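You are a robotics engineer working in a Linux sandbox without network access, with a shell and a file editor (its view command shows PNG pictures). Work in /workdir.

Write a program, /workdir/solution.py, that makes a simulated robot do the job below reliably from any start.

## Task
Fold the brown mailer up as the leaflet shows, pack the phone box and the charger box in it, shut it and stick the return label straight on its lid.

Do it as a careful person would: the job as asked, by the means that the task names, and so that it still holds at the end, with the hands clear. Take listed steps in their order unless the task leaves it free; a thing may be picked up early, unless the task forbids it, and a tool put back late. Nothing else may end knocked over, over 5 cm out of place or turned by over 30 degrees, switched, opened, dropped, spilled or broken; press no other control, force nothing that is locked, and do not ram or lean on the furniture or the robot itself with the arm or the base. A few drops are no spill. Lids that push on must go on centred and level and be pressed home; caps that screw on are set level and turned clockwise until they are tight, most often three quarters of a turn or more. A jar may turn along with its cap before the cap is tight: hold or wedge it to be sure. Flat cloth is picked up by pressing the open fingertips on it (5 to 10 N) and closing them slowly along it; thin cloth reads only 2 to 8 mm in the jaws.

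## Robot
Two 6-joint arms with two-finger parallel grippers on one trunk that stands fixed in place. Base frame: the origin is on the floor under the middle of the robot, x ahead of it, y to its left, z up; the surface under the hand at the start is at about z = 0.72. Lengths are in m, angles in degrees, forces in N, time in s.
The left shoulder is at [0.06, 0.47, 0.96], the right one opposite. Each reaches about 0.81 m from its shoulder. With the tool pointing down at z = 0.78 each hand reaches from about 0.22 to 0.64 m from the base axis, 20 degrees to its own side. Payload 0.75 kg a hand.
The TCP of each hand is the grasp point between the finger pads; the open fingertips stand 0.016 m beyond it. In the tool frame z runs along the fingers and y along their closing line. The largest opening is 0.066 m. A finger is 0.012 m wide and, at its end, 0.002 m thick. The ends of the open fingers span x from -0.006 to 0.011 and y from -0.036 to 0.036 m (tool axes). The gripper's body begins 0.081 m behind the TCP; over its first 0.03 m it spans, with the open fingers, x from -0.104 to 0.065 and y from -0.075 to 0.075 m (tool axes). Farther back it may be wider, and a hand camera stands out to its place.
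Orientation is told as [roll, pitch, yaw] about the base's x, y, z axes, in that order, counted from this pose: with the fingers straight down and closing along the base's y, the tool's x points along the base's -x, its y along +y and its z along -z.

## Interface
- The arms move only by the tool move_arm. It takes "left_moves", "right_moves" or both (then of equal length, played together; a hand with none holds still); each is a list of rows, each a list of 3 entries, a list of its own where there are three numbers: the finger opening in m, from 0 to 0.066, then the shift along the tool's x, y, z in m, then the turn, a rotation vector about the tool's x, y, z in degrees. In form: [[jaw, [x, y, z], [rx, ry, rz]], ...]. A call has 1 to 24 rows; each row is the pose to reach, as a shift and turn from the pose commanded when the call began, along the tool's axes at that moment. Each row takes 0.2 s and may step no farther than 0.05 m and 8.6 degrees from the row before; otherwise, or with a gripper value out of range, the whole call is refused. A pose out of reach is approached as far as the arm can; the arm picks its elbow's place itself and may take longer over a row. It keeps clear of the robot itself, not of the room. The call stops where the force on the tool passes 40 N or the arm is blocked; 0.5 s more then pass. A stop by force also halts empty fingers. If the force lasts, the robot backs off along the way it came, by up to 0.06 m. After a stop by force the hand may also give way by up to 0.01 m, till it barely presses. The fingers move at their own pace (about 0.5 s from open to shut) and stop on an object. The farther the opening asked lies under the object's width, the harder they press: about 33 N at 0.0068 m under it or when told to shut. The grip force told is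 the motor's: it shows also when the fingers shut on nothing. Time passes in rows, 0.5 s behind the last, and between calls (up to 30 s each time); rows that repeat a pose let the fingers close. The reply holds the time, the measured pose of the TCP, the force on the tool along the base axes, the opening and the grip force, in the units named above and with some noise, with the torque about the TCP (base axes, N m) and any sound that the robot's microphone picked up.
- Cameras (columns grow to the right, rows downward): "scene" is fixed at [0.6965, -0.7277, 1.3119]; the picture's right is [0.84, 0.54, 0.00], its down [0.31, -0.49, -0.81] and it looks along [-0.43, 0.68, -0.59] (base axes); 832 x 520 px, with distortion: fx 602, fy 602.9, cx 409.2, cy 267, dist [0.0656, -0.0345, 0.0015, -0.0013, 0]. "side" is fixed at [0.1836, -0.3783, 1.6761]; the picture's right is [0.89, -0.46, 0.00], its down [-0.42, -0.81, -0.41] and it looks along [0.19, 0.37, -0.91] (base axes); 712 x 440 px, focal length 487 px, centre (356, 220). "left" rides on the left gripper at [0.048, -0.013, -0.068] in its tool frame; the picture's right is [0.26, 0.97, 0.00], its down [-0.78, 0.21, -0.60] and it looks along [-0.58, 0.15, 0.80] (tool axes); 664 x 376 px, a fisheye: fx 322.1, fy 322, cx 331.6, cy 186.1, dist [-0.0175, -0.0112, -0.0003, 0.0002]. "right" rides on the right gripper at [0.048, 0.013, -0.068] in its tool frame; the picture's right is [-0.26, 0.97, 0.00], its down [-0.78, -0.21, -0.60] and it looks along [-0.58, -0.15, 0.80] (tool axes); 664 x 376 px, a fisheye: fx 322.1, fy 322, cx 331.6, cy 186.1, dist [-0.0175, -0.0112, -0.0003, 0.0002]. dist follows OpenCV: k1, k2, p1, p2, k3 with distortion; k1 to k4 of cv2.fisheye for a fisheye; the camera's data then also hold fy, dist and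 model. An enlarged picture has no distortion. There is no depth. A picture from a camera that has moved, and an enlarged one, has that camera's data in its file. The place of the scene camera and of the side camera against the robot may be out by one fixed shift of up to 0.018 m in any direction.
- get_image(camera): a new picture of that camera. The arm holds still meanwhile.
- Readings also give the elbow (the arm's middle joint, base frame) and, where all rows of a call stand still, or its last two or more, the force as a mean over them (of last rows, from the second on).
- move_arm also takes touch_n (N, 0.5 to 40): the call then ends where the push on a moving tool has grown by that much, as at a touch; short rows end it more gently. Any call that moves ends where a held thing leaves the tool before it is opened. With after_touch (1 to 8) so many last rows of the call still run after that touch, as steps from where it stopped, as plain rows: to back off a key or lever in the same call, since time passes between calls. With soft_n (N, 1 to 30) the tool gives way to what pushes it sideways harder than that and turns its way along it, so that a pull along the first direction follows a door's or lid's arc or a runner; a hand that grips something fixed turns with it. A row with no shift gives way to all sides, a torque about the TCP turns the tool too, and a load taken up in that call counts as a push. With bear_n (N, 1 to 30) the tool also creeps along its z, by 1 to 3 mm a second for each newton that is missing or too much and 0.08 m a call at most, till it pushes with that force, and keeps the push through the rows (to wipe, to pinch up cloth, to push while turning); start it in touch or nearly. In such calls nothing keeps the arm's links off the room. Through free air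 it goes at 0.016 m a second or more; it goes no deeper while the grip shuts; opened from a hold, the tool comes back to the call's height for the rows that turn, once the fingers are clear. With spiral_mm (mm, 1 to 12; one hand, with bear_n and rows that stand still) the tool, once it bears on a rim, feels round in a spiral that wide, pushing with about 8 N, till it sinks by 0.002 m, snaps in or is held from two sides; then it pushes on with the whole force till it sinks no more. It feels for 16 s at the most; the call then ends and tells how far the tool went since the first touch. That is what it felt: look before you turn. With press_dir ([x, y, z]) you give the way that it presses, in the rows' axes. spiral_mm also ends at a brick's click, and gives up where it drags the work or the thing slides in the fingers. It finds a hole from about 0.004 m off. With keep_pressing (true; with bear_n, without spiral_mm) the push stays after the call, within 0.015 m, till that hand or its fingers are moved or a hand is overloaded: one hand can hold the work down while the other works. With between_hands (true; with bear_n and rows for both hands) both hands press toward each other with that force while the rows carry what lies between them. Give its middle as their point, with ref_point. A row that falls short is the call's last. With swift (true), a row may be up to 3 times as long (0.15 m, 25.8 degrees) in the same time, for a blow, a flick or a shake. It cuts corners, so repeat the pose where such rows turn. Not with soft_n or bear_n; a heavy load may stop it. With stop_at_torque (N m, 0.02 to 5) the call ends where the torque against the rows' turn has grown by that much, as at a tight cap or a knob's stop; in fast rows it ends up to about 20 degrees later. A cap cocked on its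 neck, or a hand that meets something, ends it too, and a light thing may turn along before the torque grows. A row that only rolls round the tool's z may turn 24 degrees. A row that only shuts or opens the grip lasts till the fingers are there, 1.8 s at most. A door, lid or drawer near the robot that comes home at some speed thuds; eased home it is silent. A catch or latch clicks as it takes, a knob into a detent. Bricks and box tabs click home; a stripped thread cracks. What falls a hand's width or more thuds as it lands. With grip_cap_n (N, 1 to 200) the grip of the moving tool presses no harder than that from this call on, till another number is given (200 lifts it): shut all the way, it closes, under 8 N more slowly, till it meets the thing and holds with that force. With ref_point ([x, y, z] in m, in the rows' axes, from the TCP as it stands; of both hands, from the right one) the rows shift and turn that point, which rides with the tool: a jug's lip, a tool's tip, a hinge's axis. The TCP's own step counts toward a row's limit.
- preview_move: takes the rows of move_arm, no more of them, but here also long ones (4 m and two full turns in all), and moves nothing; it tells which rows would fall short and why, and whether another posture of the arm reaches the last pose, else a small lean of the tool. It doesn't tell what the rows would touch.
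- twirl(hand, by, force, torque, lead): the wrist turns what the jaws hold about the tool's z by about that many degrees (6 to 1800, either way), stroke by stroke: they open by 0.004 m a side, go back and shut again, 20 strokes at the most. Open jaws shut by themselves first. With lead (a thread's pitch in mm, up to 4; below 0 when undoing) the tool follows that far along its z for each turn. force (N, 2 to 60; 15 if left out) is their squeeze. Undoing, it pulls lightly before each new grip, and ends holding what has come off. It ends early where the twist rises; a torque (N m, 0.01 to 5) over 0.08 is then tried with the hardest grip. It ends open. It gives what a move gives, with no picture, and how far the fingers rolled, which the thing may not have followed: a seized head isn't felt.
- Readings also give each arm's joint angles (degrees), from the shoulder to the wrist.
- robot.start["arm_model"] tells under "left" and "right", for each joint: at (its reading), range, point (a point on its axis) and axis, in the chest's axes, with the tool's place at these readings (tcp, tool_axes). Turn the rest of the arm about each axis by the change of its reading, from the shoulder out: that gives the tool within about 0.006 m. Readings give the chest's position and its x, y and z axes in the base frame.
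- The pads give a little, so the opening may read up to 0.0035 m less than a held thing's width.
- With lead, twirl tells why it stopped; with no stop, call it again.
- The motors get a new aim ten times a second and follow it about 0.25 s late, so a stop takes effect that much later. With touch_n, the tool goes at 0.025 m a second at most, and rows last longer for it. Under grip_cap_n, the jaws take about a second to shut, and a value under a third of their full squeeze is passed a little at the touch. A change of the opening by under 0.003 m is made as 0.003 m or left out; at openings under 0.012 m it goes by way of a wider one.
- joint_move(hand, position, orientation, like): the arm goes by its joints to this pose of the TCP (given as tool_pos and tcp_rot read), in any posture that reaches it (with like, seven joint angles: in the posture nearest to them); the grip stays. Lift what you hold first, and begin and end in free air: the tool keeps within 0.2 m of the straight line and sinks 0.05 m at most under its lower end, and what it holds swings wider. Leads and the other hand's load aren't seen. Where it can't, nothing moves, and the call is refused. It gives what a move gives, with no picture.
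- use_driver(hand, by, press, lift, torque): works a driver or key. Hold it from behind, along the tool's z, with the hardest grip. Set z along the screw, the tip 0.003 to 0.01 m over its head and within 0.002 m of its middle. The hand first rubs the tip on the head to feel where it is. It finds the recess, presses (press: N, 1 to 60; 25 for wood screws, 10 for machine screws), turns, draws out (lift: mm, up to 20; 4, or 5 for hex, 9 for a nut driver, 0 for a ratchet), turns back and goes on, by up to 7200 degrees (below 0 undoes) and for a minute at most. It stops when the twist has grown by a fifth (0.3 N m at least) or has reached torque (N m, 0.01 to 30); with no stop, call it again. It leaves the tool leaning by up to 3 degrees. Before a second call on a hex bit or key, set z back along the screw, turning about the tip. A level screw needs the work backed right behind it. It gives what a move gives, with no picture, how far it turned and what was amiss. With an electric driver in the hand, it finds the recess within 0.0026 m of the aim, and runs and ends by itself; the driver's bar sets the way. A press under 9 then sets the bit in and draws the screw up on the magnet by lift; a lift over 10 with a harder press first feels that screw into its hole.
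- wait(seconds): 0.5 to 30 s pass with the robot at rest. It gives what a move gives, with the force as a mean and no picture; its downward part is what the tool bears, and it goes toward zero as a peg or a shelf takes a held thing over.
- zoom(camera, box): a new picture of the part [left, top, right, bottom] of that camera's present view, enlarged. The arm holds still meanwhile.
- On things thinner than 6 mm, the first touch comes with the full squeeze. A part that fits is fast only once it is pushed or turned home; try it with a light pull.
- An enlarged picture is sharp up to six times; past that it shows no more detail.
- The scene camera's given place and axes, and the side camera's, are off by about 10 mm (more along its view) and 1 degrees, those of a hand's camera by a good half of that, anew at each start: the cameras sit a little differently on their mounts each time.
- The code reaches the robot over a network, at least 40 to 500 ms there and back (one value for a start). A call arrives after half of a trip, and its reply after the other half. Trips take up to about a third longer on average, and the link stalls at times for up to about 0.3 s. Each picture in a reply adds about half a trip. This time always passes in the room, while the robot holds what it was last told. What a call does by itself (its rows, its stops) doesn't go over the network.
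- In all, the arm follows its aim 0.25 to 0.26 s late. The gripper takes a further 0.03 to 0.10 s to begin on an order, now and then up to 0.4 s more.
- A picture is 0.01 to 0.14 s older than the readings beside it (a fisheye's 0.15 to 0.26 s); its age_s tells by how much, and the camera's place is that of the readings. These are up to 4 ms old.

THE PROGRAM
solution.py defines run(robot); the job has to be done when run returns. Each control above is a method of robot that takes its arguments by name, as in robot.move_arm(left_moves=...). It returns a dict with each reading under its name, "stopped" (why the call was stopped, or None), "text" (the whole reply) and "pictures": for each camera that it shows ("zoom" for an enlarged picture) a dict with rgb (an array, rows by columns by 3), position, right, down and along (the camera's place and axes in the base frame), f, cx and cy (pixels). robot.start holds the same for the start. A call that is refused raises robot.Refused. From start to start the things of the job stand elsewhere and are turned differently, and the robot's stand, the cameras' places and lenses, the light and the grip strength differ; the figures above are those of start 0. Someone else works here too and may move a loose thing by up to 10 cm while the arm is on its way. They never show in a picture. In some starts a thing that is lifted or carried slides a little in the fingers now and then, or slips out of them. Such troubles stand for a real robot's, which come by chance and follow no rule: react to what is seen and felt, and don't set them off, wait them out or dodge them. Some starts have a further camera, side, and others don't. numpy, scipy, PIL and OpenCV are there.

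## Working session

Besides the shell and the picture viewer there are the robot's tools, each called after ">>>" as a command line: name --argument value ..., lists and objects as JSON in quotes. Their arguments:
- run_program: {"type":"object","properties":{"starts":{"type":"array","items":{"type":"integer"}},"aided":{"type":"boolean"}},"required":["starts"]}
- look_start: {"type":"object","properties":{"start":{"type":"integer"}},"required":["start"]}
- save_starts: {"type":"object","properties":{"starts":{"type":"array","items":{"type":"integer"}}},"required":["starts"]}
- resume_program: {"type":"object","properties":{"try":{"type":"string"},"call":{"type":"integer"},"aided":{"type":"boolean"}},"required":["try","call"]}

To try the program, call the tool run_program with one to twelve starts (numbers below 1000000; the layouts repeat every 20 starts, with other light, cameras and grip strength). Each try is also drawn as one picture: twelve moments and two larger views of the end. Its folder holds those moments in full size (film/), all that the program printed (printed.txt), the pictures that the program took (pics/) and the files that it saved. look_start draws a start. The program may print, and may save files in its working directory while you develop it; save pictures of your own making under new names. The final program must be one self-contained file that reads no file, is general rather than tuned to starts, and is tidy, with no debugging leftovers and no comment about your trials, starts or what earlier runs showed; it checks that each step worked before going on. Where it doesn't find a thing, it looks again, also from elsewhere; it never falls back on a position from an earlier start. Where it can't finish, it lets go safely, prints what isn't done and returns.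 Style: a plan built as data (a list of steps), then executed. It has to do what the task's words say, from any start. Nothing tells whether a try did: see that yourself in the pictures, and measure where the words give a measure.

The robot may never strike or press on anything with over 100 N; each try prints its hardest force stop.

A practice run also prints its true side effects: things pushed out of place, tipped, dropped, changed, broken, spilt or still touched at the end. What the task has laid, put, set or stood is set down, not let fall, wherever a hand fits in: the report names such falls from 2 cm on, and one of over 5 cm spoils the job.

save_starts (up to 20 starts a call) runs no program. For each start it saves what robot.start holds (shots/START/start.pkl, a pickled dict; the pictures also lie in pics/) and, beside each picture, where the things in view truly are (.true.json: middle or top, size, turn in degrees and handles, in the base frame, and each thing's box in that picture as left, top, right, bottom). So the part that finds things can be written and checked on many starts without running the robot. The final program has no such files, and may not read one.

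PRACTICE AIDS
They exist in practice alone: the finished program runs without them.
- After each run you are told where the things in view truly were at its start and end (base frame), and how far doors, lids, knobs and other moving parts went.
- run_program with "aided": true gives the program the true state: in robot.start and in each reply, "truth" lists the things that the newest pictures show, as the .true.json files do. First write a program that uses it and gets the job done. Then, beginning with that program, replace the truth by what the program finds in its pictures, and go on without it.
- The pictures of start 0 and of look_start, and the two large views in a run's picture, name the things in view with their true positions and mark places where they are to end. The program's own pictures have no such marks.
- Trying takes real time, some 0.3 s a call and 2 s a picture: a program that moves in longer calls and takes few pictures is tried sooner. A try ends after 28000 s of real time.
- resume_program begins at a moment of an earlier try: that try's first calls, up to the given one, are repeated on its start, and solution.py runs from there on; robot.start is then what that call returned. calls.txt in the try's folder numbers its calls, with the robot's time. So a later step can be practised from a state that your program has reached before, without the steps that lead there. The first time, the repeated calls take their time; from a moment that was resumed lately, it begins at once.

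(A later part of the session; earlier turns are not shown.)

View /workdir/pics/t.png

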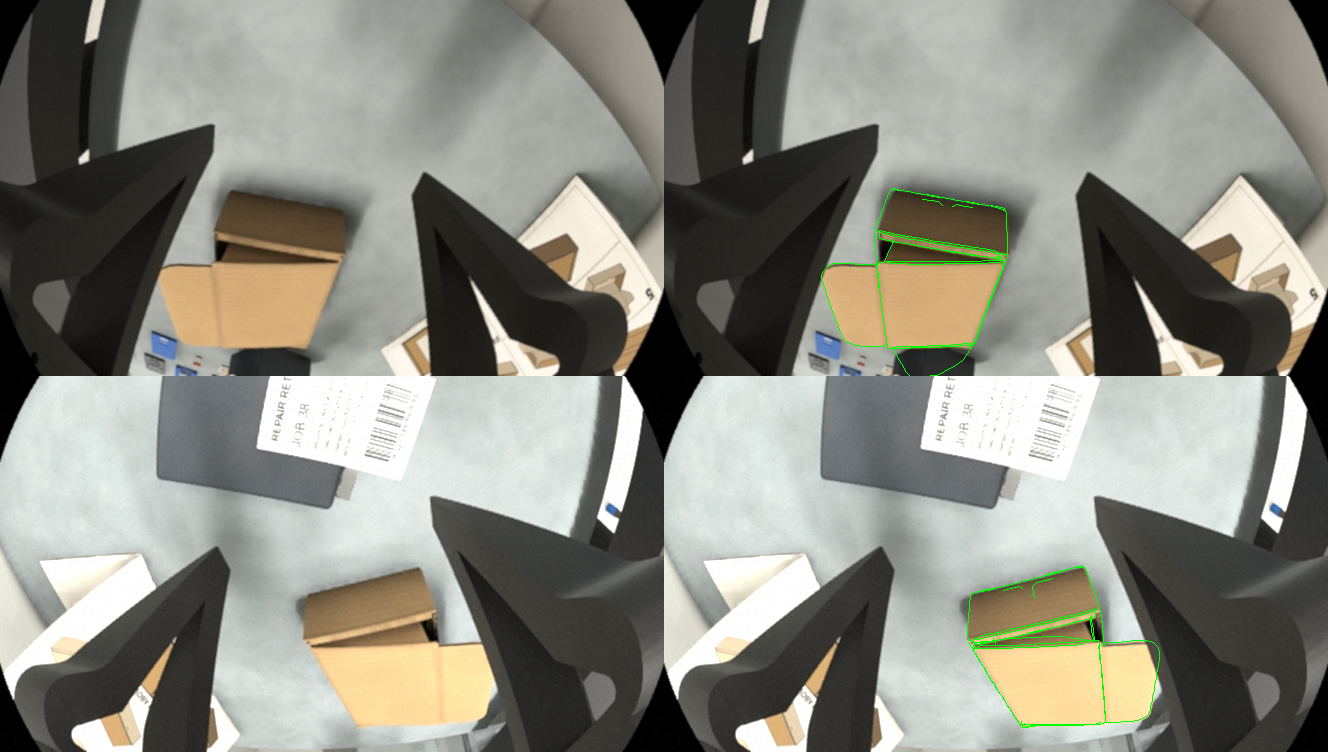

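```bash
cd /workdir/src; wc -l *.py; cat mk.sh; cat h_job.py
```

```text
   196 a_math.py
   329 b_arms.py
    62 c_model.py
   326 d_vision.py
    37 e_calib.py
   456 f_strokes.py
   228 g_room.py
   512 h_job.py
   127 z_aided.py
  2273 total
#!/bin/bash
# usage: mk.sh "N0=0;RESUME=None;LAST=99;TRIES=2" [extra files]
cd /workdir/src; cfg="$1"; shift; (cat a_math.py b_arms.py c_model.py d_vision.py e_calib.py f_strokes.py g_room.py h_job.py; echo "N0=0;RESUME=None;LAST=99;TRIES=2;$cfg"; cat z_aided.py "$@") > ../solution.py; python3 -m py_compile ../solution.py
# ---------------------------------------------------------------- the job

TAG = {1: 'L', -1: 'R'}
ROLLED = {'outer': 89.5, 'top': 90, 'inner': 89.5, 'front_ear': 89.5, 'back_ear': 89.5}
PACKED_TOP = {'phone': 0.021, 'charger': 0.039}
LID_TOP = 0.061
FINISH = (0.39, 0.)                         # where the mailer lies best once its walls stand
FINISHING = wing_stroke() + mirrored(show_stroke(Hold(0, 0, 0), False) + stick_stroke(Hold(0, 0, 0)))
SURE = 0.7                                  # the likeness from which a thing counts as seen
SEARCH = ((0.45, 0.25), (0.33, 0.33), (0.56, 0.3), (0.54, 0.1), (0.3, 0.12), (0.42, -0.05))
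Grasp = namedtuple('Grasp', 'cost frame R put')


class Job:
    """What is known of the table, and the steps of the work."""

    def __init__(self, robot):
        self.robot, self.drive = robot, Driver(robot)
        self.arms = self.drive.arms
        self.box, self.angles, self.locked = planar(0.31, 0, 0), dict.fromkeys(HINGES, 0.), set()
        self.things, self.bounds, self.achieved, self.expected = {}, None, set(), {}
        self.doubted, self.hold, self.flips = set(), None, ()

    # Looking.

    def lookout(self, side, rise=0):
        x, y, yaw = xy_yaw(self.box)
        frame = planar(np.clip(x, 0.31, 0.44), np.clip(y, -0.16, 0.16), np.clip(yaw, -0.2, 0.2))
        self.drive.perform(move('turn', LOOKOUT.but((0, 0, rise)), flip=False), side, frame)

    def both_views(self):
        for side in TAG:
            self.lookout(side)
        return self.drive.photos(*self.arms.values())

    def look(self, **expected):
        """See where the mailer and the loose boxes lie and how the mailer is folded. Returns the views."""
        free = [name for name in HINGES if name not in self.locked]
        expected = {name: angle for name, angle in expected.items() if name in free}
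        for _ in range(3):
            views, before = self.both_views(), self.box
            tracker = Tracker(views, self.box, self.angles, expected,
                              [name for name in free if name in expected or abs(self.angles[name]) > 3])
            x = tracker.follow()
            if tracker.misfit(x) > 0.015:
                box, angles = tracker.unpack(x)
                tracker = Tracker(views, self.box, self.angles, expected, free)
                x = tracker.search(np.r_[xy_yaw(box), [angles[name] for name in free]])
            self.box, angles = tracker.unpack(x)
            if tracker.misfit(x) < 0.05:
                self.angles = angles
                if apart(self.box, before)[0] < 0.04:
                    self.notice(views)
                    return views
        raise Trouble('the mailer does not look as it should')

    def note(self, name, T):
        self.things[name] = Thing(T, SIZES[name])
        if name == 'label':
            self.things['feeder'] = Thing(T @ pose([0.043, 0, 0]), (0.118, 0.12, 0.075))

    def notice(self, views):
        """Keep track of the loose boxes from afar. Half hidden, a box may seem turned about its mark."""
        for name in PACKED_TOP.keys() - self.achieved - self.doubted:
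            likeness, T = best_spot(views, name, TABLE + SIZES[name][2], (0.45, 0.25), 0.3)
            if likeness > SURE and not self.inside(T):
                known, mark = self.things.get(name), np.r_[MARKS[name][0].outline.mean(0) / 1e3, 0]
                if not known or apart(T, known.pose)[0] < 0.02 or norm(apply(T, mark) - apply(known.pose, mark)) > 0.02:
                    self.note(name, T)

    def inside(self, T):
        return (np.abs((inv(self.box) @ T)[:2, 3]) < (0.05, 0.085)).all()

    def peer(self, side, point, z):
        """A view of a point from high above."""
        out = (np.r_[point, 0] - shoulder(side)) * (1, 1, 0)
        height = TABLE + 0.235 - z
        tips = shoulder(side) * (1, 1, 0) + unit(out) * np.clip(norm(out) - 0.6 * height, 0.2, 0.47) + (z + height) * UP
        arm = self.arms[side]
        self.drive.swing(arm, Aim(at_tip(tips, rz(np.arctan2(out[1], out[0])) @ DOWN), 0.066, np.zeros(3)))
        return self.drive.photos(arm)[0]

    def find(self, name):
        """Look for a thing where it was last seen, and then all over its side of the table."""
        side, z = -1 if name == 'label' else 1, TABLE + SIZES[name][2]
        hints = [self.things[name].pose[:2, 3]] if name in self.things else []
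        self.lookout(side, 65)
        for hint in hints + [np.multiply(point, (1, side)) for point in SEARCH]:
            for _ in range(2):
                likeness, T = spot(self.peer(side, hint, z), name, z, hint, 0.22)
                if likeness < SURE or self.inside(T):
                    break
                if norm(T[:2, 3] - hint) < 0.03:
                    self.note(name, T)
                    return self.lookout(side, 65)
                hint = T[:2, 3]
        self.lookout(side, 65)
        raise Trouble(f'the {name} is not to be seen')

    # Making room and working.

    def make_room(self, options, ideal, fee=25, handicap=6, errand=None, **folds):
        """Lay the mailer where one of the (stroke, side) options has room, and return its index."""
        def plan(things):
            planner = Planner(self.arms, things, self.bounds, errand)
            return planner, planner.best(sweeps, tows, xy_yaw(self.box), np.r_[ideal, 0], fee, handicap)

        def obstacle(cost):
            """A loose box that is worth sliding out of the way, and the shift."""
            for name in sorted(PACKED_TOP.keys() & self.things.keys()):
                planner, choice = plan([thing for other, thing in self.things.items() if other != name])
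                needs, now = [(sweeps[choice.option], choice.place)], xy_yaw(self.box)
                if choice.tow is not None:
                    needs += [(tows[choice.tow], place) for place in np.linspace(now, choice.place, 5)]
                extra, shift = planner.parking(self.things[name], Sweep([], 1, self.angles), now, needs)
                if choice.cost + extra + 25 < cost:
                    return name, shift

        sweeps = [Sweep(stroke, side, self.angles, {**self.angles, **folds}) for stroke, side in options]
        holds = tow_options(self.angles)
        tows = [Sweep(stroke, side, self.angles) for stroke, side in holds]
        for fee in (fee, fee + 25, fee + 50, fee + 80, np.inf):
            choice = plan(list(self.things.values()))[1]
            if choice.cost > 70 and errand is None and fee < np.inf and (found := obstacle(choice.cost)):
                self.slide(*found)
                self.look()
                choice = plan(list(self.things.values()))[1]
            if choice.tow is None:
                return choice.option
            goal = planar(*choice.place, self.box[2, 3])
            self.drive.perform(*holds[choice.tow], self.box, goal)
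            self.box = goal
            self.look()

    def effort(self, stroke, side, frame):
        """The cost of a stroke away from the mailer, as to reach, the robot's stand and the table."""
        sweep, place = Sweep(stroke, side), xy_yaw(frame)
        return 4 * shortfall(sweep.leeway(place, self.arms), 7) + 3 * shortfall(sweep.margins(place[None], self.bounds)[0, 0], 8)

    @staticmethod
    def errand(stroke, side, frame):
        return apply(frame, Sweep(stroke, side).points / 1e3)

    def slide(self, name, shift):
        """Slide a box over the table with the left hand."""
        self.find(name)
        T = self.things[name].pose
        frames = [planar(*T[:2, 3], azimuth) for azimuth in (self.outward(name), 0)]
        options = [(slope, slide_stroke(slope, shift @ frame[:3, :3] * 1e3), frame)
                   for frame in frames for slope in range(-60, 41, 10)]
        _, stroke, frame = min(options, key=lambda key: self.effort(key[1], 1, key[2]) + abs(key[0] + 20) / 10)
        if self.locked:
            self.make_room([([], 1)], FINISH, errand=self.errand(stroke, 1, frame))
        self.drive.perform(stroke, 1, frame)
        self.note(name, pose(shift) @ T)
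        self.find(name)

    def work(self, stroke, side, **expected):
        """Play a stroke, and look at what it has done."""
        self.expected = expected
        self.drive.perform(stroke, side, self.box)
        return self.look(**expected)

    def folded(self, **least):
        return all(self.angles[name] >= angle for name, angle in least.items())

    def withdraw(self, arm, let_go=True):
        """Draw a hand back, up and to its own side, leaning it if reach demands. Tell whether it is out."""
        def go(*tips, **options):
            aims = [Aim(at_tip(p, R), jaw, np.zeros(3)) for p in tips]
            return self.drive.attempt(self.drive.move, {arm: aims}, step=15, **options)

        def is_high():
            return apply(arm.pose(), TIP)[2] > TABLE + 0.11

        def gap():
            return max(0, BYPASS / 1e3 - arm.side * apply(inv(self.box) @ arm.pose(), TIP)[1])

        for tilt in (0, 0, 12, 24):
            if is_high() and gap() < 0.07:
                break
            arm.relax()
            tip, R, jaw = apply(arm.pose(), TIP), arm.pose()[:3, :3], arm.row.aim.jaw
            if let_go and arm.grip > 3 and arm.width > 0.001:
                jaw = min(0.066, arm.width + 0.012)
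            go(tip + 0.002 * UP, hold=2, grip_cap_n=200)
            back = tip - 0.05 * R[:, 2]
            above = np.r_[back[:2], max(back[2], TABLE + 0.14)]
            R = rot(rad(tilt) * unit(np.cross(tip - shoulder(arm.side), UP))) @ R
            if go(back, above) and is_high():
                go(above + arm.side * gap() * self.box[:3, 1])
        return is_high()

    def back_off(self):
        """Draw both hands out of the work, the one that holds it down last. Tell whether they are out."""
        return all([self.withdraw(arm) for arm in sorted(self.arms.values(), key=lambda arm: norm(arm.row.aim.push))])

    # The steps.

    def survey(self):
        """Find the flat blank, and calibrate the arms and their cameras on it."""
        for arm in self.arms.values():
            arm.calibration = np.zeros(21)
            arm.stay(0.066)
        views = self.both_views()
        self.box, share = find_blank(views)
        if share < 0.5:
            self.box, share = find_blank(views + [View(self.robot.get_image(camera='scene')['pictures']['scene'])])
        views = []
        for side, arm in self.arms.items():
            for T in survey_poses(side, self.box[1, 3]):
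                self.drive.move({arm: [Aim(T, 0.066, np.zeros(3))]}, step=45, turn=8)
                views += self.drive.photos(arm)
            self.lookout(side)
        for least in (0, 5):
            sightings = [(view, seen) for view in views if (seen := sight_blank(view, self.box)) is not None]
            if not sightings or min(sum(view.arm is arm for view, _ in sightings) for arm in self.arms.values()) < least:
                raise Trouble('the blank is not where it was first seen')
            self.box, misses = calibrate(self.arms, sightings, self.box)
        fitted = self.box
        for arm in self.arms.values():
            arm.stay(0.066)
        self.look()
        if np.percentile(misses, 80) > 0.002 or apart(fitted, self.box)[0] > 0.004:
            raise Trouble('the views of the blank do not agree')
        self.achieved.add('survey')

    def find_things(self):
        for name in SIZES.keys() - self.things.keys():
            self.find(name)
        blank = apply(self.box, card_points({}) / 1e3)
        self.bounds = Bounds(min(RIGHT_Y, self.things['label'].pose[1, 3] - 0.015),
                             max(blank[:, 1].max(), *(thing.rim()[:, 1].max() for thing in self.things.values())),
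                             max(PLATFORM_X, blank[:, 0].min()) + 0.03)

    def raise_wall(self, wall):
        ears = {side: f'{wall}_ear{TAG[side]}' for side in TAG}
        if self.angles[wall] > 35:
            pinch = []
            takes = [(take_standing_wall(wall, self.angles[wall], self.angles[ears[side]]), side) for side in TAG]
        else:
            pinch = pinch_stroke(82 if wall == 'back' else -80, 146.5)
            turns = (10, -8) if wall == 'back' else (-10,)
            takes = [(take_flat_wall(wall, turn), side) for side in TAG for turn in turns]
        options = [(pinch + wall_stroke(wall, *take), side) for take, side in takes]
        take, side = takes[self.make_room(options, (0.32, 0.04), **{wall: 150})]
        if pinch:
            self.work(pinch, side, **{ears[side]: 12})
            if self.angles[ears[side]] < 6:
                raise Trouble('the ear has not come up')
        self.work(wall_stroke(wall, *take), side, **{wall: 86, ears[side]: -3, ears[-side]: -10})

    def loosen_side(self, side):
        stroke = pinch_stroke(-20, 220.2, 36, 180)
        self.make_room([(stroke, side)], (0.35, 0.04 * side))
        self.work(stroke, side, **{'inner' + TAG[side]: 11})

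    def fold_ears(self, side):
        def stroke(walls):
            sweeps = (ear_stroke(wall, self.angles[wall], self.angles[ears[wall]]) for wall in walls)
            return held(sum(sweeps, []), HOLD_BASE, 20)

        ears = {wall: f'{wall}_ear{TAG[side]}' for wall in ('back', 'front')}
        walls = [wall for wall, ear in ears.items() if self.angles[ear] < 76]
        choices = [(walls, lift_stroke() + roll_stroke())] * (side > 0) + [(walls, []), (walls[:1], [])]
        options = [(stroke(walls) + ahead, side) for walls, ahead in choices]
        walls = choices[self.make_room(options, (0.355, 0.03 * side), handicap=35)][0]
        self.work(stroke(walls), side, **{ears[wall]: 86 for wall in walls})

    def lift_side(self, side):
        options = [(held(lift_stroke() + ahead, HOLD_BASE, 20), side) for ahead in (roll_stroke(), [])]
        self.make_room(options, (0.355, 0.03 * side), 50 if side > 0 else 25, 35)
        self.work(options[1][0], side, **{'outer' + TAG[side]: 48})

    def roll_side(self, side):
        def upright():
            return self.drive.clicks or self.folded(**{outer: 80}) and self.angles[top] + self.angles[inner] > 155

        rolled = {name + TAG[side]: angle for name, angle in ROLLED.items()}
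        outer, top, inner, *ears = rolled
        if not upright():
            if not self.folded(**{outer: 25}):
                if not self.folded(**dict.fromkeys(ears, 60)):
                    self.fold_ears(side)
                self.lift_side(side)
            roll = held(roll_stroke(self.angles[top] + self.angles[inner] > 75), HOLD_BASE, 20)
            self.make_room([(roll + seat_stroke(), side)], (0.355, 0.03 * side), 50)
            self.work(roll, side, **rolled)
        for force in (25, 32):
            if not upright():
                raise Trouble('the inner wall has not stayed down')
            self.work(seat_stroke(force), side, **rolled)
            if self.drive.clicks:
                break
        if upright():
            if self.locked:
                rolled.update(front=89.3, back=89.3)
            self.angles.update(rolled)
            self.locked.update(rolled)

    def outward(self, name):
        """The direction (radians) in which a thing lies from the left shoulder."""
        return np.arctan2(*(self.things[name].pose[:3, 3] - shoulder(1))[1::-1])

    def grasps(self, name):
        """Ways to take a box, leaning as far as reach demands."""
        (x, y, yaw), azimuth = xy_yaw(self.things[name].pose), self.outward(name)
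        to_read = inv(self.arms[1].error(self.arms[1].q))
        for quarter, put in enumerate(PUTS[name]):
            frame = planar(x, y, azimuth + (yaw + (quarter + 1) * np.pi / 2 - azimuth) % np.pi - np.pi / 2)
            toward = np.sign(frame[:3, :3].T @ rz(azimuth) @ (0, -1, 0))
            for pitch, roll in product(range(0, 13, 4), (0, 4, 8)):
                R = ry(rad(pitch) * toward[1]) @ rx(rad(roll) * toward[0]) @ DOWN
                spare = min(leeway(postures(1, to_read @ frame @ way.pose(1))[0]) for way in pick_ways(R))
                yield Grasp(4 * shortfall(spare, 5) + 0.5 * pitch + roll + 6 * quarter, frame, R, put)

    def grasp(self, name):
        return min(self.grasps(name), key=lambda grasp: grasp.cost)

    def draw_near(self, name):
        """Bring a box within easy reach of the left hand, and clear of the robot's stand."""
        for _ in range(3):
            x = self.things[name].pose[0, 3]
            if x < 0.265:
                self.slide(name, np.array([0.3 - x, 0, 0]))
            elif self.grasp(name).cost > 32:
                self.slide(name, rz(self.outward(name)) @ (-0.07, 0, 0))

    def bypass(self, grasp):
        """The waypoint, in a grasp's frame, by which the hand keeps clear of the mailer's wing."""
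        above, to_box = pick_ways(grasp.R)[0], inv(self.box) @ grasp.frame
        return above.but(to_box[1, :3] * max(0, BYPASS - apply(to_box, above.p / 1e3)[1] * 1e3))

    def sight_box(self, name, grasp):
        """Bring the left hand over a box, and return the grasp shifted to where the box lies now."""
        beside, above, before = self.bypass(grasp), pick_ways(grasp.R)[0], self.things[name].pose
        self.drive.perform(move('turn', beside, flip=False) + move('go', above), 1, grasp.frame)
        likeness, T = spot(self.drive.photos(self.arms[1])[0], name, TABLE + SIZES[name][2], grasp.frame[:2, 3], 0.06)
        if likeness < 0.6 or apart(T, before)[0] > 0.02 or abs(askew(T, before)) > 15:
            self.drive.perform(move('go', beside), 1, grasp.frame)
            self.doubted.add(name)
            self.find(name)
            raise Trouble(f'the {name} box has moved')
        self.note(name, T)
        return grasp._replace(frame=planar(*T[:2, 3], xy_yaw(grasp.frame)[2] + rad(askew(T, before))))

    def is_packed(self, name, views):
        likeness, T = best_spot(views, name, self.box[2, 3] + PACKED_TOP[name], self.box[:2, 3], 0.1)
        return likeness > (0.5 if name == 'phone' else 0.65) and self.inside(T)

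    def put_back(self, grasp):
        """If the left hand still holds a box, set it down where it was taken from."""
        arm = self.arms[1]
        if arm.width > 0.03 and arm.grip > 5 and self.withdraw(arm, let_go=False):
            self.drive.perform(return_stroke(grasp.R, self.bypass(grasp)), 1, grasp.frame)

    def pack(self, name):
        if not self.is_packed(name, self.look()):
            self.draw_near(name)
            grasp = self.grasp(name)
            errand = self.errand(pick_stroke(grasp.R, grasp.put.jaw), 1, grasp.frame)
            self.make_room([(put_stroke(grasp.put) + FINISHING, 1)], FINISH, errand=errand)
            grasp = self.sight_box(name, grasp)
            fetch = pick_stroke(grasp.R, grasp.put.jaw) + move('go', self.bypass(grasp).but(grip=0))
            try:
                self.drive.perform(fetch, 1, grasp.frame)
                self.drive.perform(put_stroke(grasp.put), 1, self.box)
            except (Trouble, self.robot.Refused):
                self.put_back(grasp)
                raise
            if not self.is_packed(name, self.look()) and self.drive.attempt(self.find, name):
                raise Trouble(f'the {name} box lies outside the mailer')
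        self.achieved.add(name)
        del self.things[name]

    def wings_in(self):
        return self.folded(lid=36, wingL=72, wingR=72)

    def fold_wings(self):
        self.make_room([(FINISHING, 1)], FINISH)
        stroke = wing_stroke(*(self.angles[name] for name in ('lid', 'wingL', 'wingR')))
        self.work(stroke, 1, lid=65, wingL=88, wingR=88)

    def crease_tuck(self):
        def stroke():
            return crease_stroke(self.angles['lid'], self.angles['tuck'])

        if not self.wings_in():
            self.fold_wings()
        if not self.wings_in():
            raise Trouble('the wings have not stayed in')
        self.make_room([(held(stroke() + tuck_stroke(), HOLD_WALL, 20), 1)], FINISH)
        self.work(held(stroke(), HOLD_WALL, 20), 1, lid=46, tuck=59)

    def tuck_in(self):
        if self.angles['lid'] > 54 or not self.wings_in():
            self.crease_tuck()
        self.work(held(tuck_stroke(), HOLD_WALL, 20), 1, lid=78, tuck=99)

    def tucked_in(self):
        return self.folded(lid=64, tuck=80) or self.folded(lid=78)

    def shut_lid(self):
        if not self.tucked_in():
            self.tuck_in()
        if self.tucked_in():
            self.work(shut_stroke(), 1, lid=91, tuck=88)

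    def label_skew(self, views):
        """The angle (degrees) by which the label lies askew on the lid; None if it is not there."""
        likeness, T = best_spot(views, 'stuck label', self.box[2, 3] + LID_TOP, self.box[:2, 3], 0.08)
        return askew(T, self.box) if likeness > 0.55 else None

    def sight_label(self, hold):
        """See with the left hand's camera how the right hand really holds the label."""
        hand = self.arms[-1].pose()
        normal = hand[:3, 1] * np.sign(hand[2, 1])
        between_fingers = pose(apply(hand, TIP), np.c_[hand[:3, 2], np.cross(normal, hand[:3, 2]), normal])
        level, view = planar(0.4, 0, 0), self.drive.photos(self.arms[1])[0]
        view.as_read, view.arm = level @ inv(between_fingers) @ view.pose(), None
        middle = apply(level, rz(-rad(hold.turn)) @ (LABEL_END - hold.u, hold.v, 0) / 1e3)
        likeness, T = spot(view, 'label', TABLE, middle, 0.03)
        if likeness > 0.45:
            u, v, turn = xy_yaw(inv(T) @ level) * (1e3, 1e3, deg(1))
            if abs(turn - hold.turn) < 30:
                return Hold(turn, u + LABEL_END, -v)
        return hold

    def peel_label(self):
        def cost(hold, slope, flip):
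            stroke = peel_stroke(hold, slope, flip)
            return (self.effort(stroke, -1, frame) + 3 * shortfall(Sweep(stroke, -1).points[:, 2].min(), 30)
                    + 0.3 * hold.turn + abs(slope - 22))

        frame = planar(*xy_yaw(self.things['label'].pose))
        holds = [Hold(turn, 0, turn / 4.5) for turn in range(0, 91, 15)]
        hold, slope, flip = min(product(holds, (16, 22, 28, 34), (False, True)), key=lambda key: cost(*key))
        peel = peel_stroke(hold, slope, flip)
        options = [(show_stroke(hold, flip) + stick_stroke(hold) + smooth_stroke(), -1) for flip in (False, True)]
        self.flips = [(False, True), (True, False)][self.make_room(options, FINISH, errand=self.errand(peel, -1, frame))]
        self.hold = hold
        self.drive.perform(peel, -1, frame)

    def lay_label(self):
        """Take the label from the feeder, unless it still clings to the fingers, and lay it on the lid."""
        if self.drive.attempt(self.find, 'label'):
            self.peel_label()
        if not any(self.drive.attempt(self.drive.perform, show_stroke(self.hold, flip), -1, self.box)
                   for flip in self.flips):
            raise Trouble('the label cannot be brought to the lid')
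        return self.work(stick_stroke(self.sight_label(self.hold)), -1)

    def stick_label(self):
        if self.label_skew(self.look()) is None and self.label_skew(self.lay_label()) is None:
            raise Trouble('the label is not on the lid')
        skew = self.label_skew(self.work(smooth_stroke(), -1))
        if skew is None:
            raise Trouble('the label has not stayed on the lid')
        if abs(skew) > 5:
            print(f'The label lies {abs(skew):.0f} degrees askew.')
        self.achieved.add('label')

    def carry_out(self, step):
        """Try a step until it is done, and tell whether it is."""
        self.drive.clicks = 0
        for _ in range(step.tries):
            if step.done(self):
                break
            self.expected = {}
            try:
                step.act(self, *step.arguments)
            except (Trouble, self.robot.Refused) as trouble:
                print(f'While trying to {step.title}: {trouble}')
                if not self.back_off():
                    return False
                if 'survey' in self.achieved:
                    self.drive.attempt(self.look, **self.expected)
        return step.done(self)


Step = namedtuple('Step', 'title act arguments done tries', defaults=(5,))
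PLAN = [
    Step('find the mailer', Job.survey, (), lambda job: 'survey' in job.achieved),
    Step('find the boxes and the label', Job.find_things, (), lambda job: job.bounds is not None, 2),
    Step('raise the front wall', Job.raise_wall, ('front',), lambda job: job.folded(front=79)),
    Step('raise the back wall', Job.raise_wall, ('back',), lambda job: job.folded(back=78)),
    Step('loosen the left side', Job.loosen_side, (1,), lambda job: job.folded(innerL=6)),
    Step('loosen the right side', Job.loosen_side, (-1,), lambda job: job.folded(innerR=6)),
    Step('fold the right ears in', Job.fold_ears, (-1,), lambda job: job.folded(front_earR=76, back_earR=76), 6),
    Step('fold the left ears in', Job.fold_ears, (1,), lambda job: job.folded(front_earL=76, back_earL=76), 6),
    Step('lift the left side', Job.lift_side, (1,), lambda job: job.folded(outerL=25)),
    Step('roll the left side over', Job.roll_side, (1,), lambda job: 'topL' in job.locked),
    Step('lift the right side', Job.lift_side, (-1,), lambda job: job.folded(outerR=25)),
    Step('roll the right side over', Job.roll_side, (-1,), lambda job: 'topR' in job.locked),
    Step('pack the phone box', Job.pack, ('phone',), lambda job: 'phone' in job.achieved, 6),
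    Step('pack the charger box', Job.pack, ('charger',), lambda job: 'charger' in job.achieved, 6),
    Step('fold the wings in', Job.fold_wings, (), lambda job: job.folded(lid=45, wingL=76, wingR=76)),
    Step('crease the tuck flap', Job.crease_tuck, (), lambda job: job.folded(tuck=45)),
    Step('tuck the flap in', Job.tuck_in, (), Job.tucked_in),
    Step('shut the lid', Job.shut_lid, (), lambda job: job.folded(lid=86, tuck=50), 4),
    Step('stick the label on', Job.stick_label, (), lambda job: 'label' in job.achieved, 3),
]


def run(robot):
    job = Job(robot)
    for k, step in enumerate(PLAN):
        if not job.carry_out(step):
            job.back_off()
            print('Not done: ' + '; '.join(step.title for step in PLAN[k:]) + '.')
            return
    print('The mailer is folded, packed, shut and labelled.')
```

```bash
cd /workdir/src; cat d_vision.py
```

```text
# ---------------------------------------------------------------- seeing

FIELD = np.array([(0.05, 0.8), (-0.6, 0.6)])        # the ranges of x and y in which things are sought


class View:
    """A picture, the joint angles of the arm that took it, and what its pixels tell."""

    def __init__(self, camera, arm=None):
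        self.camera, self.arm, self.q = camera, arm, arm and arm.q
        self.as_read = camera_pose(camera)
        image = cv2.GaussianBlur(np.float32(camera['rgb']), (0, 0), 0.7)
        red, blue, grey = image[..., 0], image[..., 2], image.mean(2)
        warmth = (red - blue) / (red + blue + 10)
        lit = grey > 0.6 * np.percentile(grey, 80)
        self.warmth = warmth - np.percentile(warmth[lit], 30)
        self.light = grey / np.percentile(grey[lit & (np.abs(self.warmth) < 0.02)], 60)
        dark = np.uint8((self.light < 0.42) & (cv2.blur(self.warmth, (3, 3)) < 0.18))
        dark = cv2.morphologyEx(dark, cv2.MORPH_OPEN, np.ones((7, 7), np.uint8))
        self.clear = np.float32(1 - cv2.dilate(dark, np.ones((5, 5), np.uint8)))    # neither a finger nor the feeder
        brown = np.clip((self.warmth - 0.13) / 0.06, -1, 1) * self.clear
        gaps = cv2.connectedComponents(np.uint8(brown <= 0))[1]
        self.brown = np.where(gaps == np.bincount(gaps[gaps > 0]).argmax(), brown, np.maximum(brown, 0))
        shade = np.log(grey + 12)
        slope = np.hypot(cv2.Sobel(shade, -1, 1, 0), cv2.Sobel(shade, -1, 0, 1)) / 8
        self.edge = (slope / (slope + 0.04) - 0.25) * self.clear

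    def pose(self, calibration=None):
        if self.arm is None:
            return self.as_read
        c = self.arm.calibration if calibration is None else calibration
        return self.arm.error(self.q, c) @ self.as_read @ twist(c[:6])

    def cover(self, polygons):
        """The mask of polygons that are given in pixels."""
        mask = np.zeros(self.light.shape, np.uint8)
        for polygon in polygons:
            cv2.fillPoly(mask, [fixed(polygon)], 1, shift=4)
        return mask

    def traced(self, *groups):
        """How well (weight, segments) groups of lines lie on edges. No pixel counts twice."""
        lines = np.zeros(self.light.shape, np.uint8)
        for weight, segments in groups:
            cv2.polylines(lines, list(fixed(segments)), False, 255 * weight, 1, cv2.LINE_AA, 4)
        return np.vdot(np.float32(lines), self.edge) / 255


def fixed(pixels):
    return np.int32(np.clip(pixels, -2000, 2000) * 16)


def climb(score, x, moves, rounds):
    """Maximise a score by trial moves, which are halved after each round."""
    best = score(x)
    for size in 0.5 ** np.arange(rounds):
        for _ in range(5):
            start = x
            for trial in moves * size:
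                for step in (trial, -trial):
                    before = best
                    while (value := score(x + step)) > best:
                        best, x = value, x + step
                    if best > before:
                        break
            if x is start:
                break
            leap = x - start
            while (value := score(x + leap)) > best:
                best, x = value, x + leap
    return x


class Outline:
    """The outlines of all panels in short segments, and how they look from a camera."""

    ORIGIN = np.array([130, 240])

    def __init__(self):
        self.owners = np.full((420, 480), -1, np.int8)      # the panel at each millimetre of the flat blank
        rings = []
        for k, panel in enumerate(PANELS.values()):
            cv2.fillPoly(self.owners, [np.int32((panel.outline + self.ORIGIN)[:, ::-1] * 16)], k, shift=4)
            rings.append(along(panel.outline, 8, 0))
        self.points, self.normals = (np.vstack(part) for part in zip(*rings))
        counts = [len(points) for points, _ in rings]
        self.panel, self.ends = np.repeat(np.arange(len(rings)), counts), np.cumsum(counts)
        self.next = np.arange(1, len(self.points) + 1)
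        self.next[self.ends - 1] = self.ends - counts
        self.middles = (self.points + self.points[self.next]) / 2
        parents = np.array([list(PANELS).index(p.parent) if p.parent else -2 for p in PANELS.values()] + [-2])
        beyond = self.owner(self.middles + 1.5 * self.normals)
        self.crease = (parents[beyond] == self.panel) | (parents[self.panel] == beyond)

    def owner(self, points):
        i, j = (np.clip(points[..., k] + self.ORIGIN[k] + 0.5, 0, self.owners.shape[k] - 1).astype(int) for k in (0, 1))
        return self.owners[i, j]

    def draw(self, camera, T, frames):
        """The pixels of the outlines, and which segments are in sight, from a camera at T on the mailer."""
        R, t = frames[:, :3, :3], frames[:, :3, 3]
        eyes = np.einsum('kji,kj->ki', R, T[:3, 3] * 1e3 - t)
        sight = eyes[self.panel] - self.points
        face = -np.sign(sight[:, 2] * (sight * self.normals).sum(1)) * CARD / 2
        points = np.einsum('nij,nj->ni', R[self.panel], self.points + face[:, None] * UP) + t[self.panel]
        middles = (points + points[self.next]) / 2
        local = (middles - t[:, None]) @ R
        behind = local[..., 2] * np.sign(eyes[:, 2:]) < -CARD * 0.6
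        k, n = np.nonzero(behind)
        hits = local[k, n] + (eyes[k] - local[k, n]) * (local[k, n, 2] / (local[k, n, 2] - eyes[k, 2]))[:, None]
        seen = np.ones(len(points), bool)
        seen[n[self.owner(hits) == k]] = False
        return project(camera, T, points / 1e3), seen

    def match(self, view, T, frames):
        """How well the mailer covers the brown of a view and lies on its edges."""
        pixels, seen = self.draw(view.camera, T, frames)
        mask = view.cover(np.split(pixels, self.ends[:-1]))
        segments = np.stack([pixels, pixels[self.next]], 1)
        edges = view.traced((0.5, segments[seen & self.crease]), (1, segments[seen & ~self.crease]))
        return cv2.mean(view.brown, mask)[0] * cv2.countNonZero(mask) + 5 * edges, mask


OUTLINE = Outline()
HINGES = list(PANELS)[1:]


class Tracker:
    """Fits the mailer's place and its loose hinges to some views.

    A state is x, y and yaw, followed by the angles of the loose hinges.
    """

    def __init__(self, views, box, angles, expected, loose):
        self.views, self.cameras, self.z = views, [view.pose() for view in views], box[2, 3]
        self.angles, self.loose = angles, loose
        self.before, self.hoped = (np.r_[xy_yaw(box), [state[name] for name in loose]]
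                                   for state in (angles, {**angles, **expected}))
        self.moving = [k + 3 for k, name in enumerate(loose) if name in expected]
        self.pairs = [[3 + loose.index(PANELS[name].parent), 3 + k] for k, name in enumerate(loose)
                      if name in expected and PANELS[name].parent in expected]
        self.stiffness = np.array([0, 0, 0] + [2 if name in expected else 6 for name in loose])

    def unpack(self, x):
        return planar(*x[:3], self.z), {**self.angles, **dict(zip(self.loose, x[3:]))}

    def matches(self, x):
        box, angles = self.unpack(x)
        frames = np.array(list(fold(angles).values()))
        return [OUTLINE.match(view, inv(box) @ T, frames) for view, T in zip(self.views, self.cameras)]

    def score(self, x):
        change = np.minimum(np.abs(x - self.before), np.abs(x - self.hoped))
        return sum(value for value, _ in self.matches(x)) - self.stiffness @ np.minimum(change, 25)

    def misfit(self, x):
        """The share of the card on which the views and the state disagree."""
        wrong = whole = 0
        for view, (_, mask) in zip(self.views, self.matches(x)):
            blobs = cv2.connectedComponents(np.uint8(view.brown > 0) | mask)[1]
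            fringe = cv2.dilate(mask, np.ones((41, 41), np.uint8)) > mask
            stray = np.isin(blobs, np.unique(blobs[mask > 0])) & (view.brown > 0) & fringe
            bare = (mask > 0) & (view.brown < 0) & (np.abs(view.warmth) < 0.025) & (view.light < 1.1)
            wrong += cv2.erode(np.uint8(stray | bare), np.ones((4, 4), np.uint8)).sum()
            whole += (mask * view.clear).sum()
        return wrong / whole if whole > 3000 else 1

    def scan(self, x, indices, values):
        trials = np.tile(x, (len(values) + 1, 1))
        trials[1:, indices] = values
        return max(trials, key=self.score)

    def refine(self, x, slide, bend, rounds):
        axes = np.eye(len(x))
        bends = np.vstack([axes[3:], *(axes[a] - 2 * axes[b] for a, b in self.pairs)]) * bend
        slides = axes[:3] * [[0.001], [0.001], [rad(0.6)]] * slide
        return climb(self.score, x, np.vstack([slides, bends]) if bend else slides, rounds)

    def follow(self, shifts=((0, 0, 0),)):
        """The best state near the known place, or near that place shifted."""
        starts = [self.scan(x, [0, 1, 2], x[:3] + shifts) for x in np.unique([self.hoped, self.before], axis=0)]
        x = max((self.refine(x, 12, 0, 3) for x in starts), key=self.score)
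        for pair in self.pairs:
            x = self.scan(x, pair, list(product(range(-5, 110, 15), repeat=2)))
        for k in self.moving:
            x = self.scan(x, k, range(-32, 112, 4))
        return self.refine(x, 2, 4, 3)

    def search(self, x):
        """The best state when any hinge may have moved and the mailer may lie far off."""
        steps = np.arange(-0.15, 0.151, 0.03)
        x = max(x, self.follow(np.array(list(product(steps, steps, rad([-50, -25, 0, 25, 50]))))), key=self.score)
        for k in range(3, len(x)):
            x = self.scan(x, k, range(-30, 112, 6))
        return self.refine(x, 4, 8, 4)


def overhead(view, images, z, cell):
    """Images of a view, redrawn as from above at a height; NaN where the view shows nothing."""
    x, y = (np.arange(low, high, cell) for low, high in FIELD)
    pixels = project(view.camera, view.pose(), np.stack(np.broadcast_arrays(x[:, None], y, z), -1))
    inside = ((pixels > 1) & (pixels < np.array(view.light.shape[::-1]) - 2)).all(-1)
    return [np.where(inside, sample(image, pixels), np.nan) for image in images]


def find_blank(views):
    """The rough pose of the flat blank, and how much of it the views show."""
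    cell, half = 0.004, 80
    brown = sum(np.nan_to_num(overhead(view, [view.brown], TABLE, cell)[0]) for view in views)
    brown = np.pad(np.float32(np.clip(brown, -1, 1)), half)
    found = []
    for yaw in rad(range(-90, 91, 3)):
        mask = np.zeros((2 * half + 1,) * 2, np.uint8)
        for panel in PANELS.values():
            cv2.fillPoly(mask, [fixed((panel.outline @ rz(yaw)[:2, :2].T / 1e3 / cell + half)[:, ::-1])], 1, shift=4)
        pattern = np.float32(2. * mask - cv2.dilate(mask, np.ones((13, 13), np.uint8)))
        _, peak, _, (j, i) = cv2.minMaxLoc(cv2.matchTemplate(brown, pattern, cv2.TM_CCORR))
        found.append((peak / np.abs(pattern).sum(), *(FIELD[:, 0] + cell * np.array([i, j])), yaw))
    return planar(*max(found)[1:]), max(found)[0]


def free_edges():
    """Points and outward normals on the flat blank's rim and round its slots."""
    points, normals = (np.vstack(part) for part in zip(*(along(panel.outline, 4) for panel in PANELS.values())))
    free = np.all([OUTLINE.owner(points + gap * normals) < 0 for gap in (1.6, 3.5)], 0)
    holes, outward = (np.vstack(part) for part in zip(*(along(slot, 4) for slot in SLOTS)))
    return (np.r_[points[free], holes] + CARD * UP) / 1e3, np.r_[normals[free], -outward]


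FREE_EDGES = free_edges()


def sight_blank(view, box):
    """The pose of a hand's camera on the flat blank, from the blank's edges; None if they do not fit."""
    image = np.float32(view.camera['rgb'])
    brown = cv2.GaussianBlur(image[..., 0] - image[..., 2], (0, 0), 0.8)
    (points, normals), start, x = FREE_EDGES, inv(box) @ view.pose(), np.zeros(6)

    def pixels(x, shift=0):
        return project(view.camera, start @ twist(x), points + shift)

    def errors(x):
        return np.r_[((pixels(x) - edge) * out).sum(1)[good], x / np.repeat([0.02, 0.1], 3)]

    def across(channel, origin, steps):
        return sample(channel, origin[:, None] + np.multiply.outer(steps, out).swapaxes(0, 1))

    for radius in (40, 25, 15, 8, 5, 3, 3):
        here = pixels(x)
        out = (pixels(x, np.cross(normals, UP) / 1e3) - here)[:, ::-1] * (1, -1)
        out *= (np.sign(((pixels(x, normals / 1e3) - here) * out).sum(1)) / norm(out, axis=1))[:, None]
        steps = np.arange(-radius, radius + 0.1, 0.5)
        drop = across(brown, here, steps - 0.5) - across(brown, here, steps + 0.5)
        k = np.argmax((drop * (1 - 0.3 * np.abs(steps) / radius))[:, 1:-1], 1)
        a, b, c = (drop[np.arange(len(k)), k + i] for i in range(3))
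        edge = here + out * (steps[k + 1] + 0.25 * np.clip((c - a) / np.maximum(2 * b - a - c, 1e-3), -1, 1))[:, None]
        light = across(view.light, edge, [-3, 2, 3, 4, 6])
        good = ((b > 5) & (light[:, 1:].max(1) > 0.55 * light[:, 0]) & (across(brown, edge, [-3])[:, 0] > 20)
                & ((edge > 4) & (edge < np.array(brown.shape[::-1]) - 5)).all(1))
        if good.sum() < 10:
            return None
        x = least_squares(errors, x, loss='cauchy', f_scale=max(0.5, radius / 5), max_nfev=10,
                          x_scale=np.repeat([0.01, 0.05], 3)).x
    misses = np.abs(errors(x)[:-6])
    return start @ twist(x) if (misses < 1).sum() > 80 and np.median(misses) < 0.5 else None


def rectangle(length, width, middle=0):
    return np.array([(1, 1), (-1, 1), (-1, -1), (1, -1)]) * (length / 2, width / 2) + (middle, 0)


# A thing's top shows marks: rectangles (mm) that are lighter, darker or bluer than what is round them.
# The first one is sought first. A mark with a depth takes in the sides of the thing, too.
Mark = namedtuple('Mark', 'quality weight outline depth')
MARKS = {'phone': (Mark('blue', 0.4, rectangle(37, 37, -38), 0), Mark('light', 0.6, rectangle(132, 58), 0)),
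         'charger': (Mark('blue', 1, rectangle(56, 40), 0.018),),
         'label': (Mark('light', 0.85, rectangle(80, 60), 0), Mark('dark', 0.15, rectangle(17, 44, -22.5), 0)),
         'stuck label': (Mark('pale', 1, rectangle(80, 60), 0),)}
SIZES = {'phone': (0.132, 0.058, 0.018), 'charger': (0.056, 0.04, 0.018), 'label': (0.08, 0.06, 0.075)}


def spot(view, name, z, middle, radius):
    """Seek a thing's top at a height, within a radius of a point. Returns a likeness (up to 1) and its pose."""
    cell, eye, marks = 0.00125, view.pose()[:3, 3], MARKS[name]
    warmth, light, clear = overhead(view, [view.warmth, view.light, view.clear], z, cell)
    shade = np.log(np.maximum(light, 0.3)) / 0.07
    qualities = {'blue': np.clip(-warmth, 0, 0.2) / 0.025, 'pale': np.clip(-warmth, -0.2, 0) / 0.025,
                 'light': shade, 'dark': -shade}
    rims = [along(mark.outline, 9) for mark in marks]

    def at(image, xy):
        return sample(image, ((xy - FIELD[:, 0]) / cell)[..., ::-1])

    def likeness(places, yaw, gaps):
        total = 0
        for mark, rim in zip(marks, rims):
            points, normals = (part[:, :2] @ rz(yaw)[:2, :2].T / 1e3 for part in rim)
            points = places[:, None] + points
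            toward = (eye[:2] - points) * mark.depth / (eye[2] - z + mark.depth)
            points += toward * ((toward * normals).sum(-1, keepdims=True) > 0)
            for gap in gaps:
                contrast = at(qualities[mark.quality], points - gap * normals) - at(qualities[mark.quality], points + gap * normals)
                contrast *= at(clear, points - (gap + 3) * normals)
                total += mark.weight * np.nan_to_num(contrast / (np.abs(contrast) + 1)).mean(1) / len(gaps)
        return total

    steps = np.arange(-radius, radius, 0.005)
    seeds = np.stack(np.meshgrid(steps, steps), -1) + middle[:2]
    seeds = seeds[(at(warmth, seeds) < -0.08) if marks[0].quality == 'blue' else (at(warmth, seeds) < 0.1) & (at(light, seeds) > 0.55)]
    if not len(seeds):
        return 0, None
    found = []
    for yaw in rad(range(0, 360, 10)):
        places = seeds - rz(yaw)[:2, :2] @ marks[0].outline.mean(0) / 1e3
        values = likeness(places, yaw, (5,))
        found.append((values.max(), *places[values.argmax()], yaw))
    fits = [climb(lambda x: likeness(x[None, :2], x[2], (1.2, 3))[0], np.array(guess[1:]), np.diag([0.002, 0.002, 0.04]), 5)
            for guess in sorted(found)[-4:]]
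    value, *place = max((likeness(x[None, :2], x[2], (3,))[0], *x) for x in fits)
    return value, planar(*place, z)


def best_spot(views, *arguments):
    return max((spot(view, *arguments) for view in views), key=lambda found: found[0])
```

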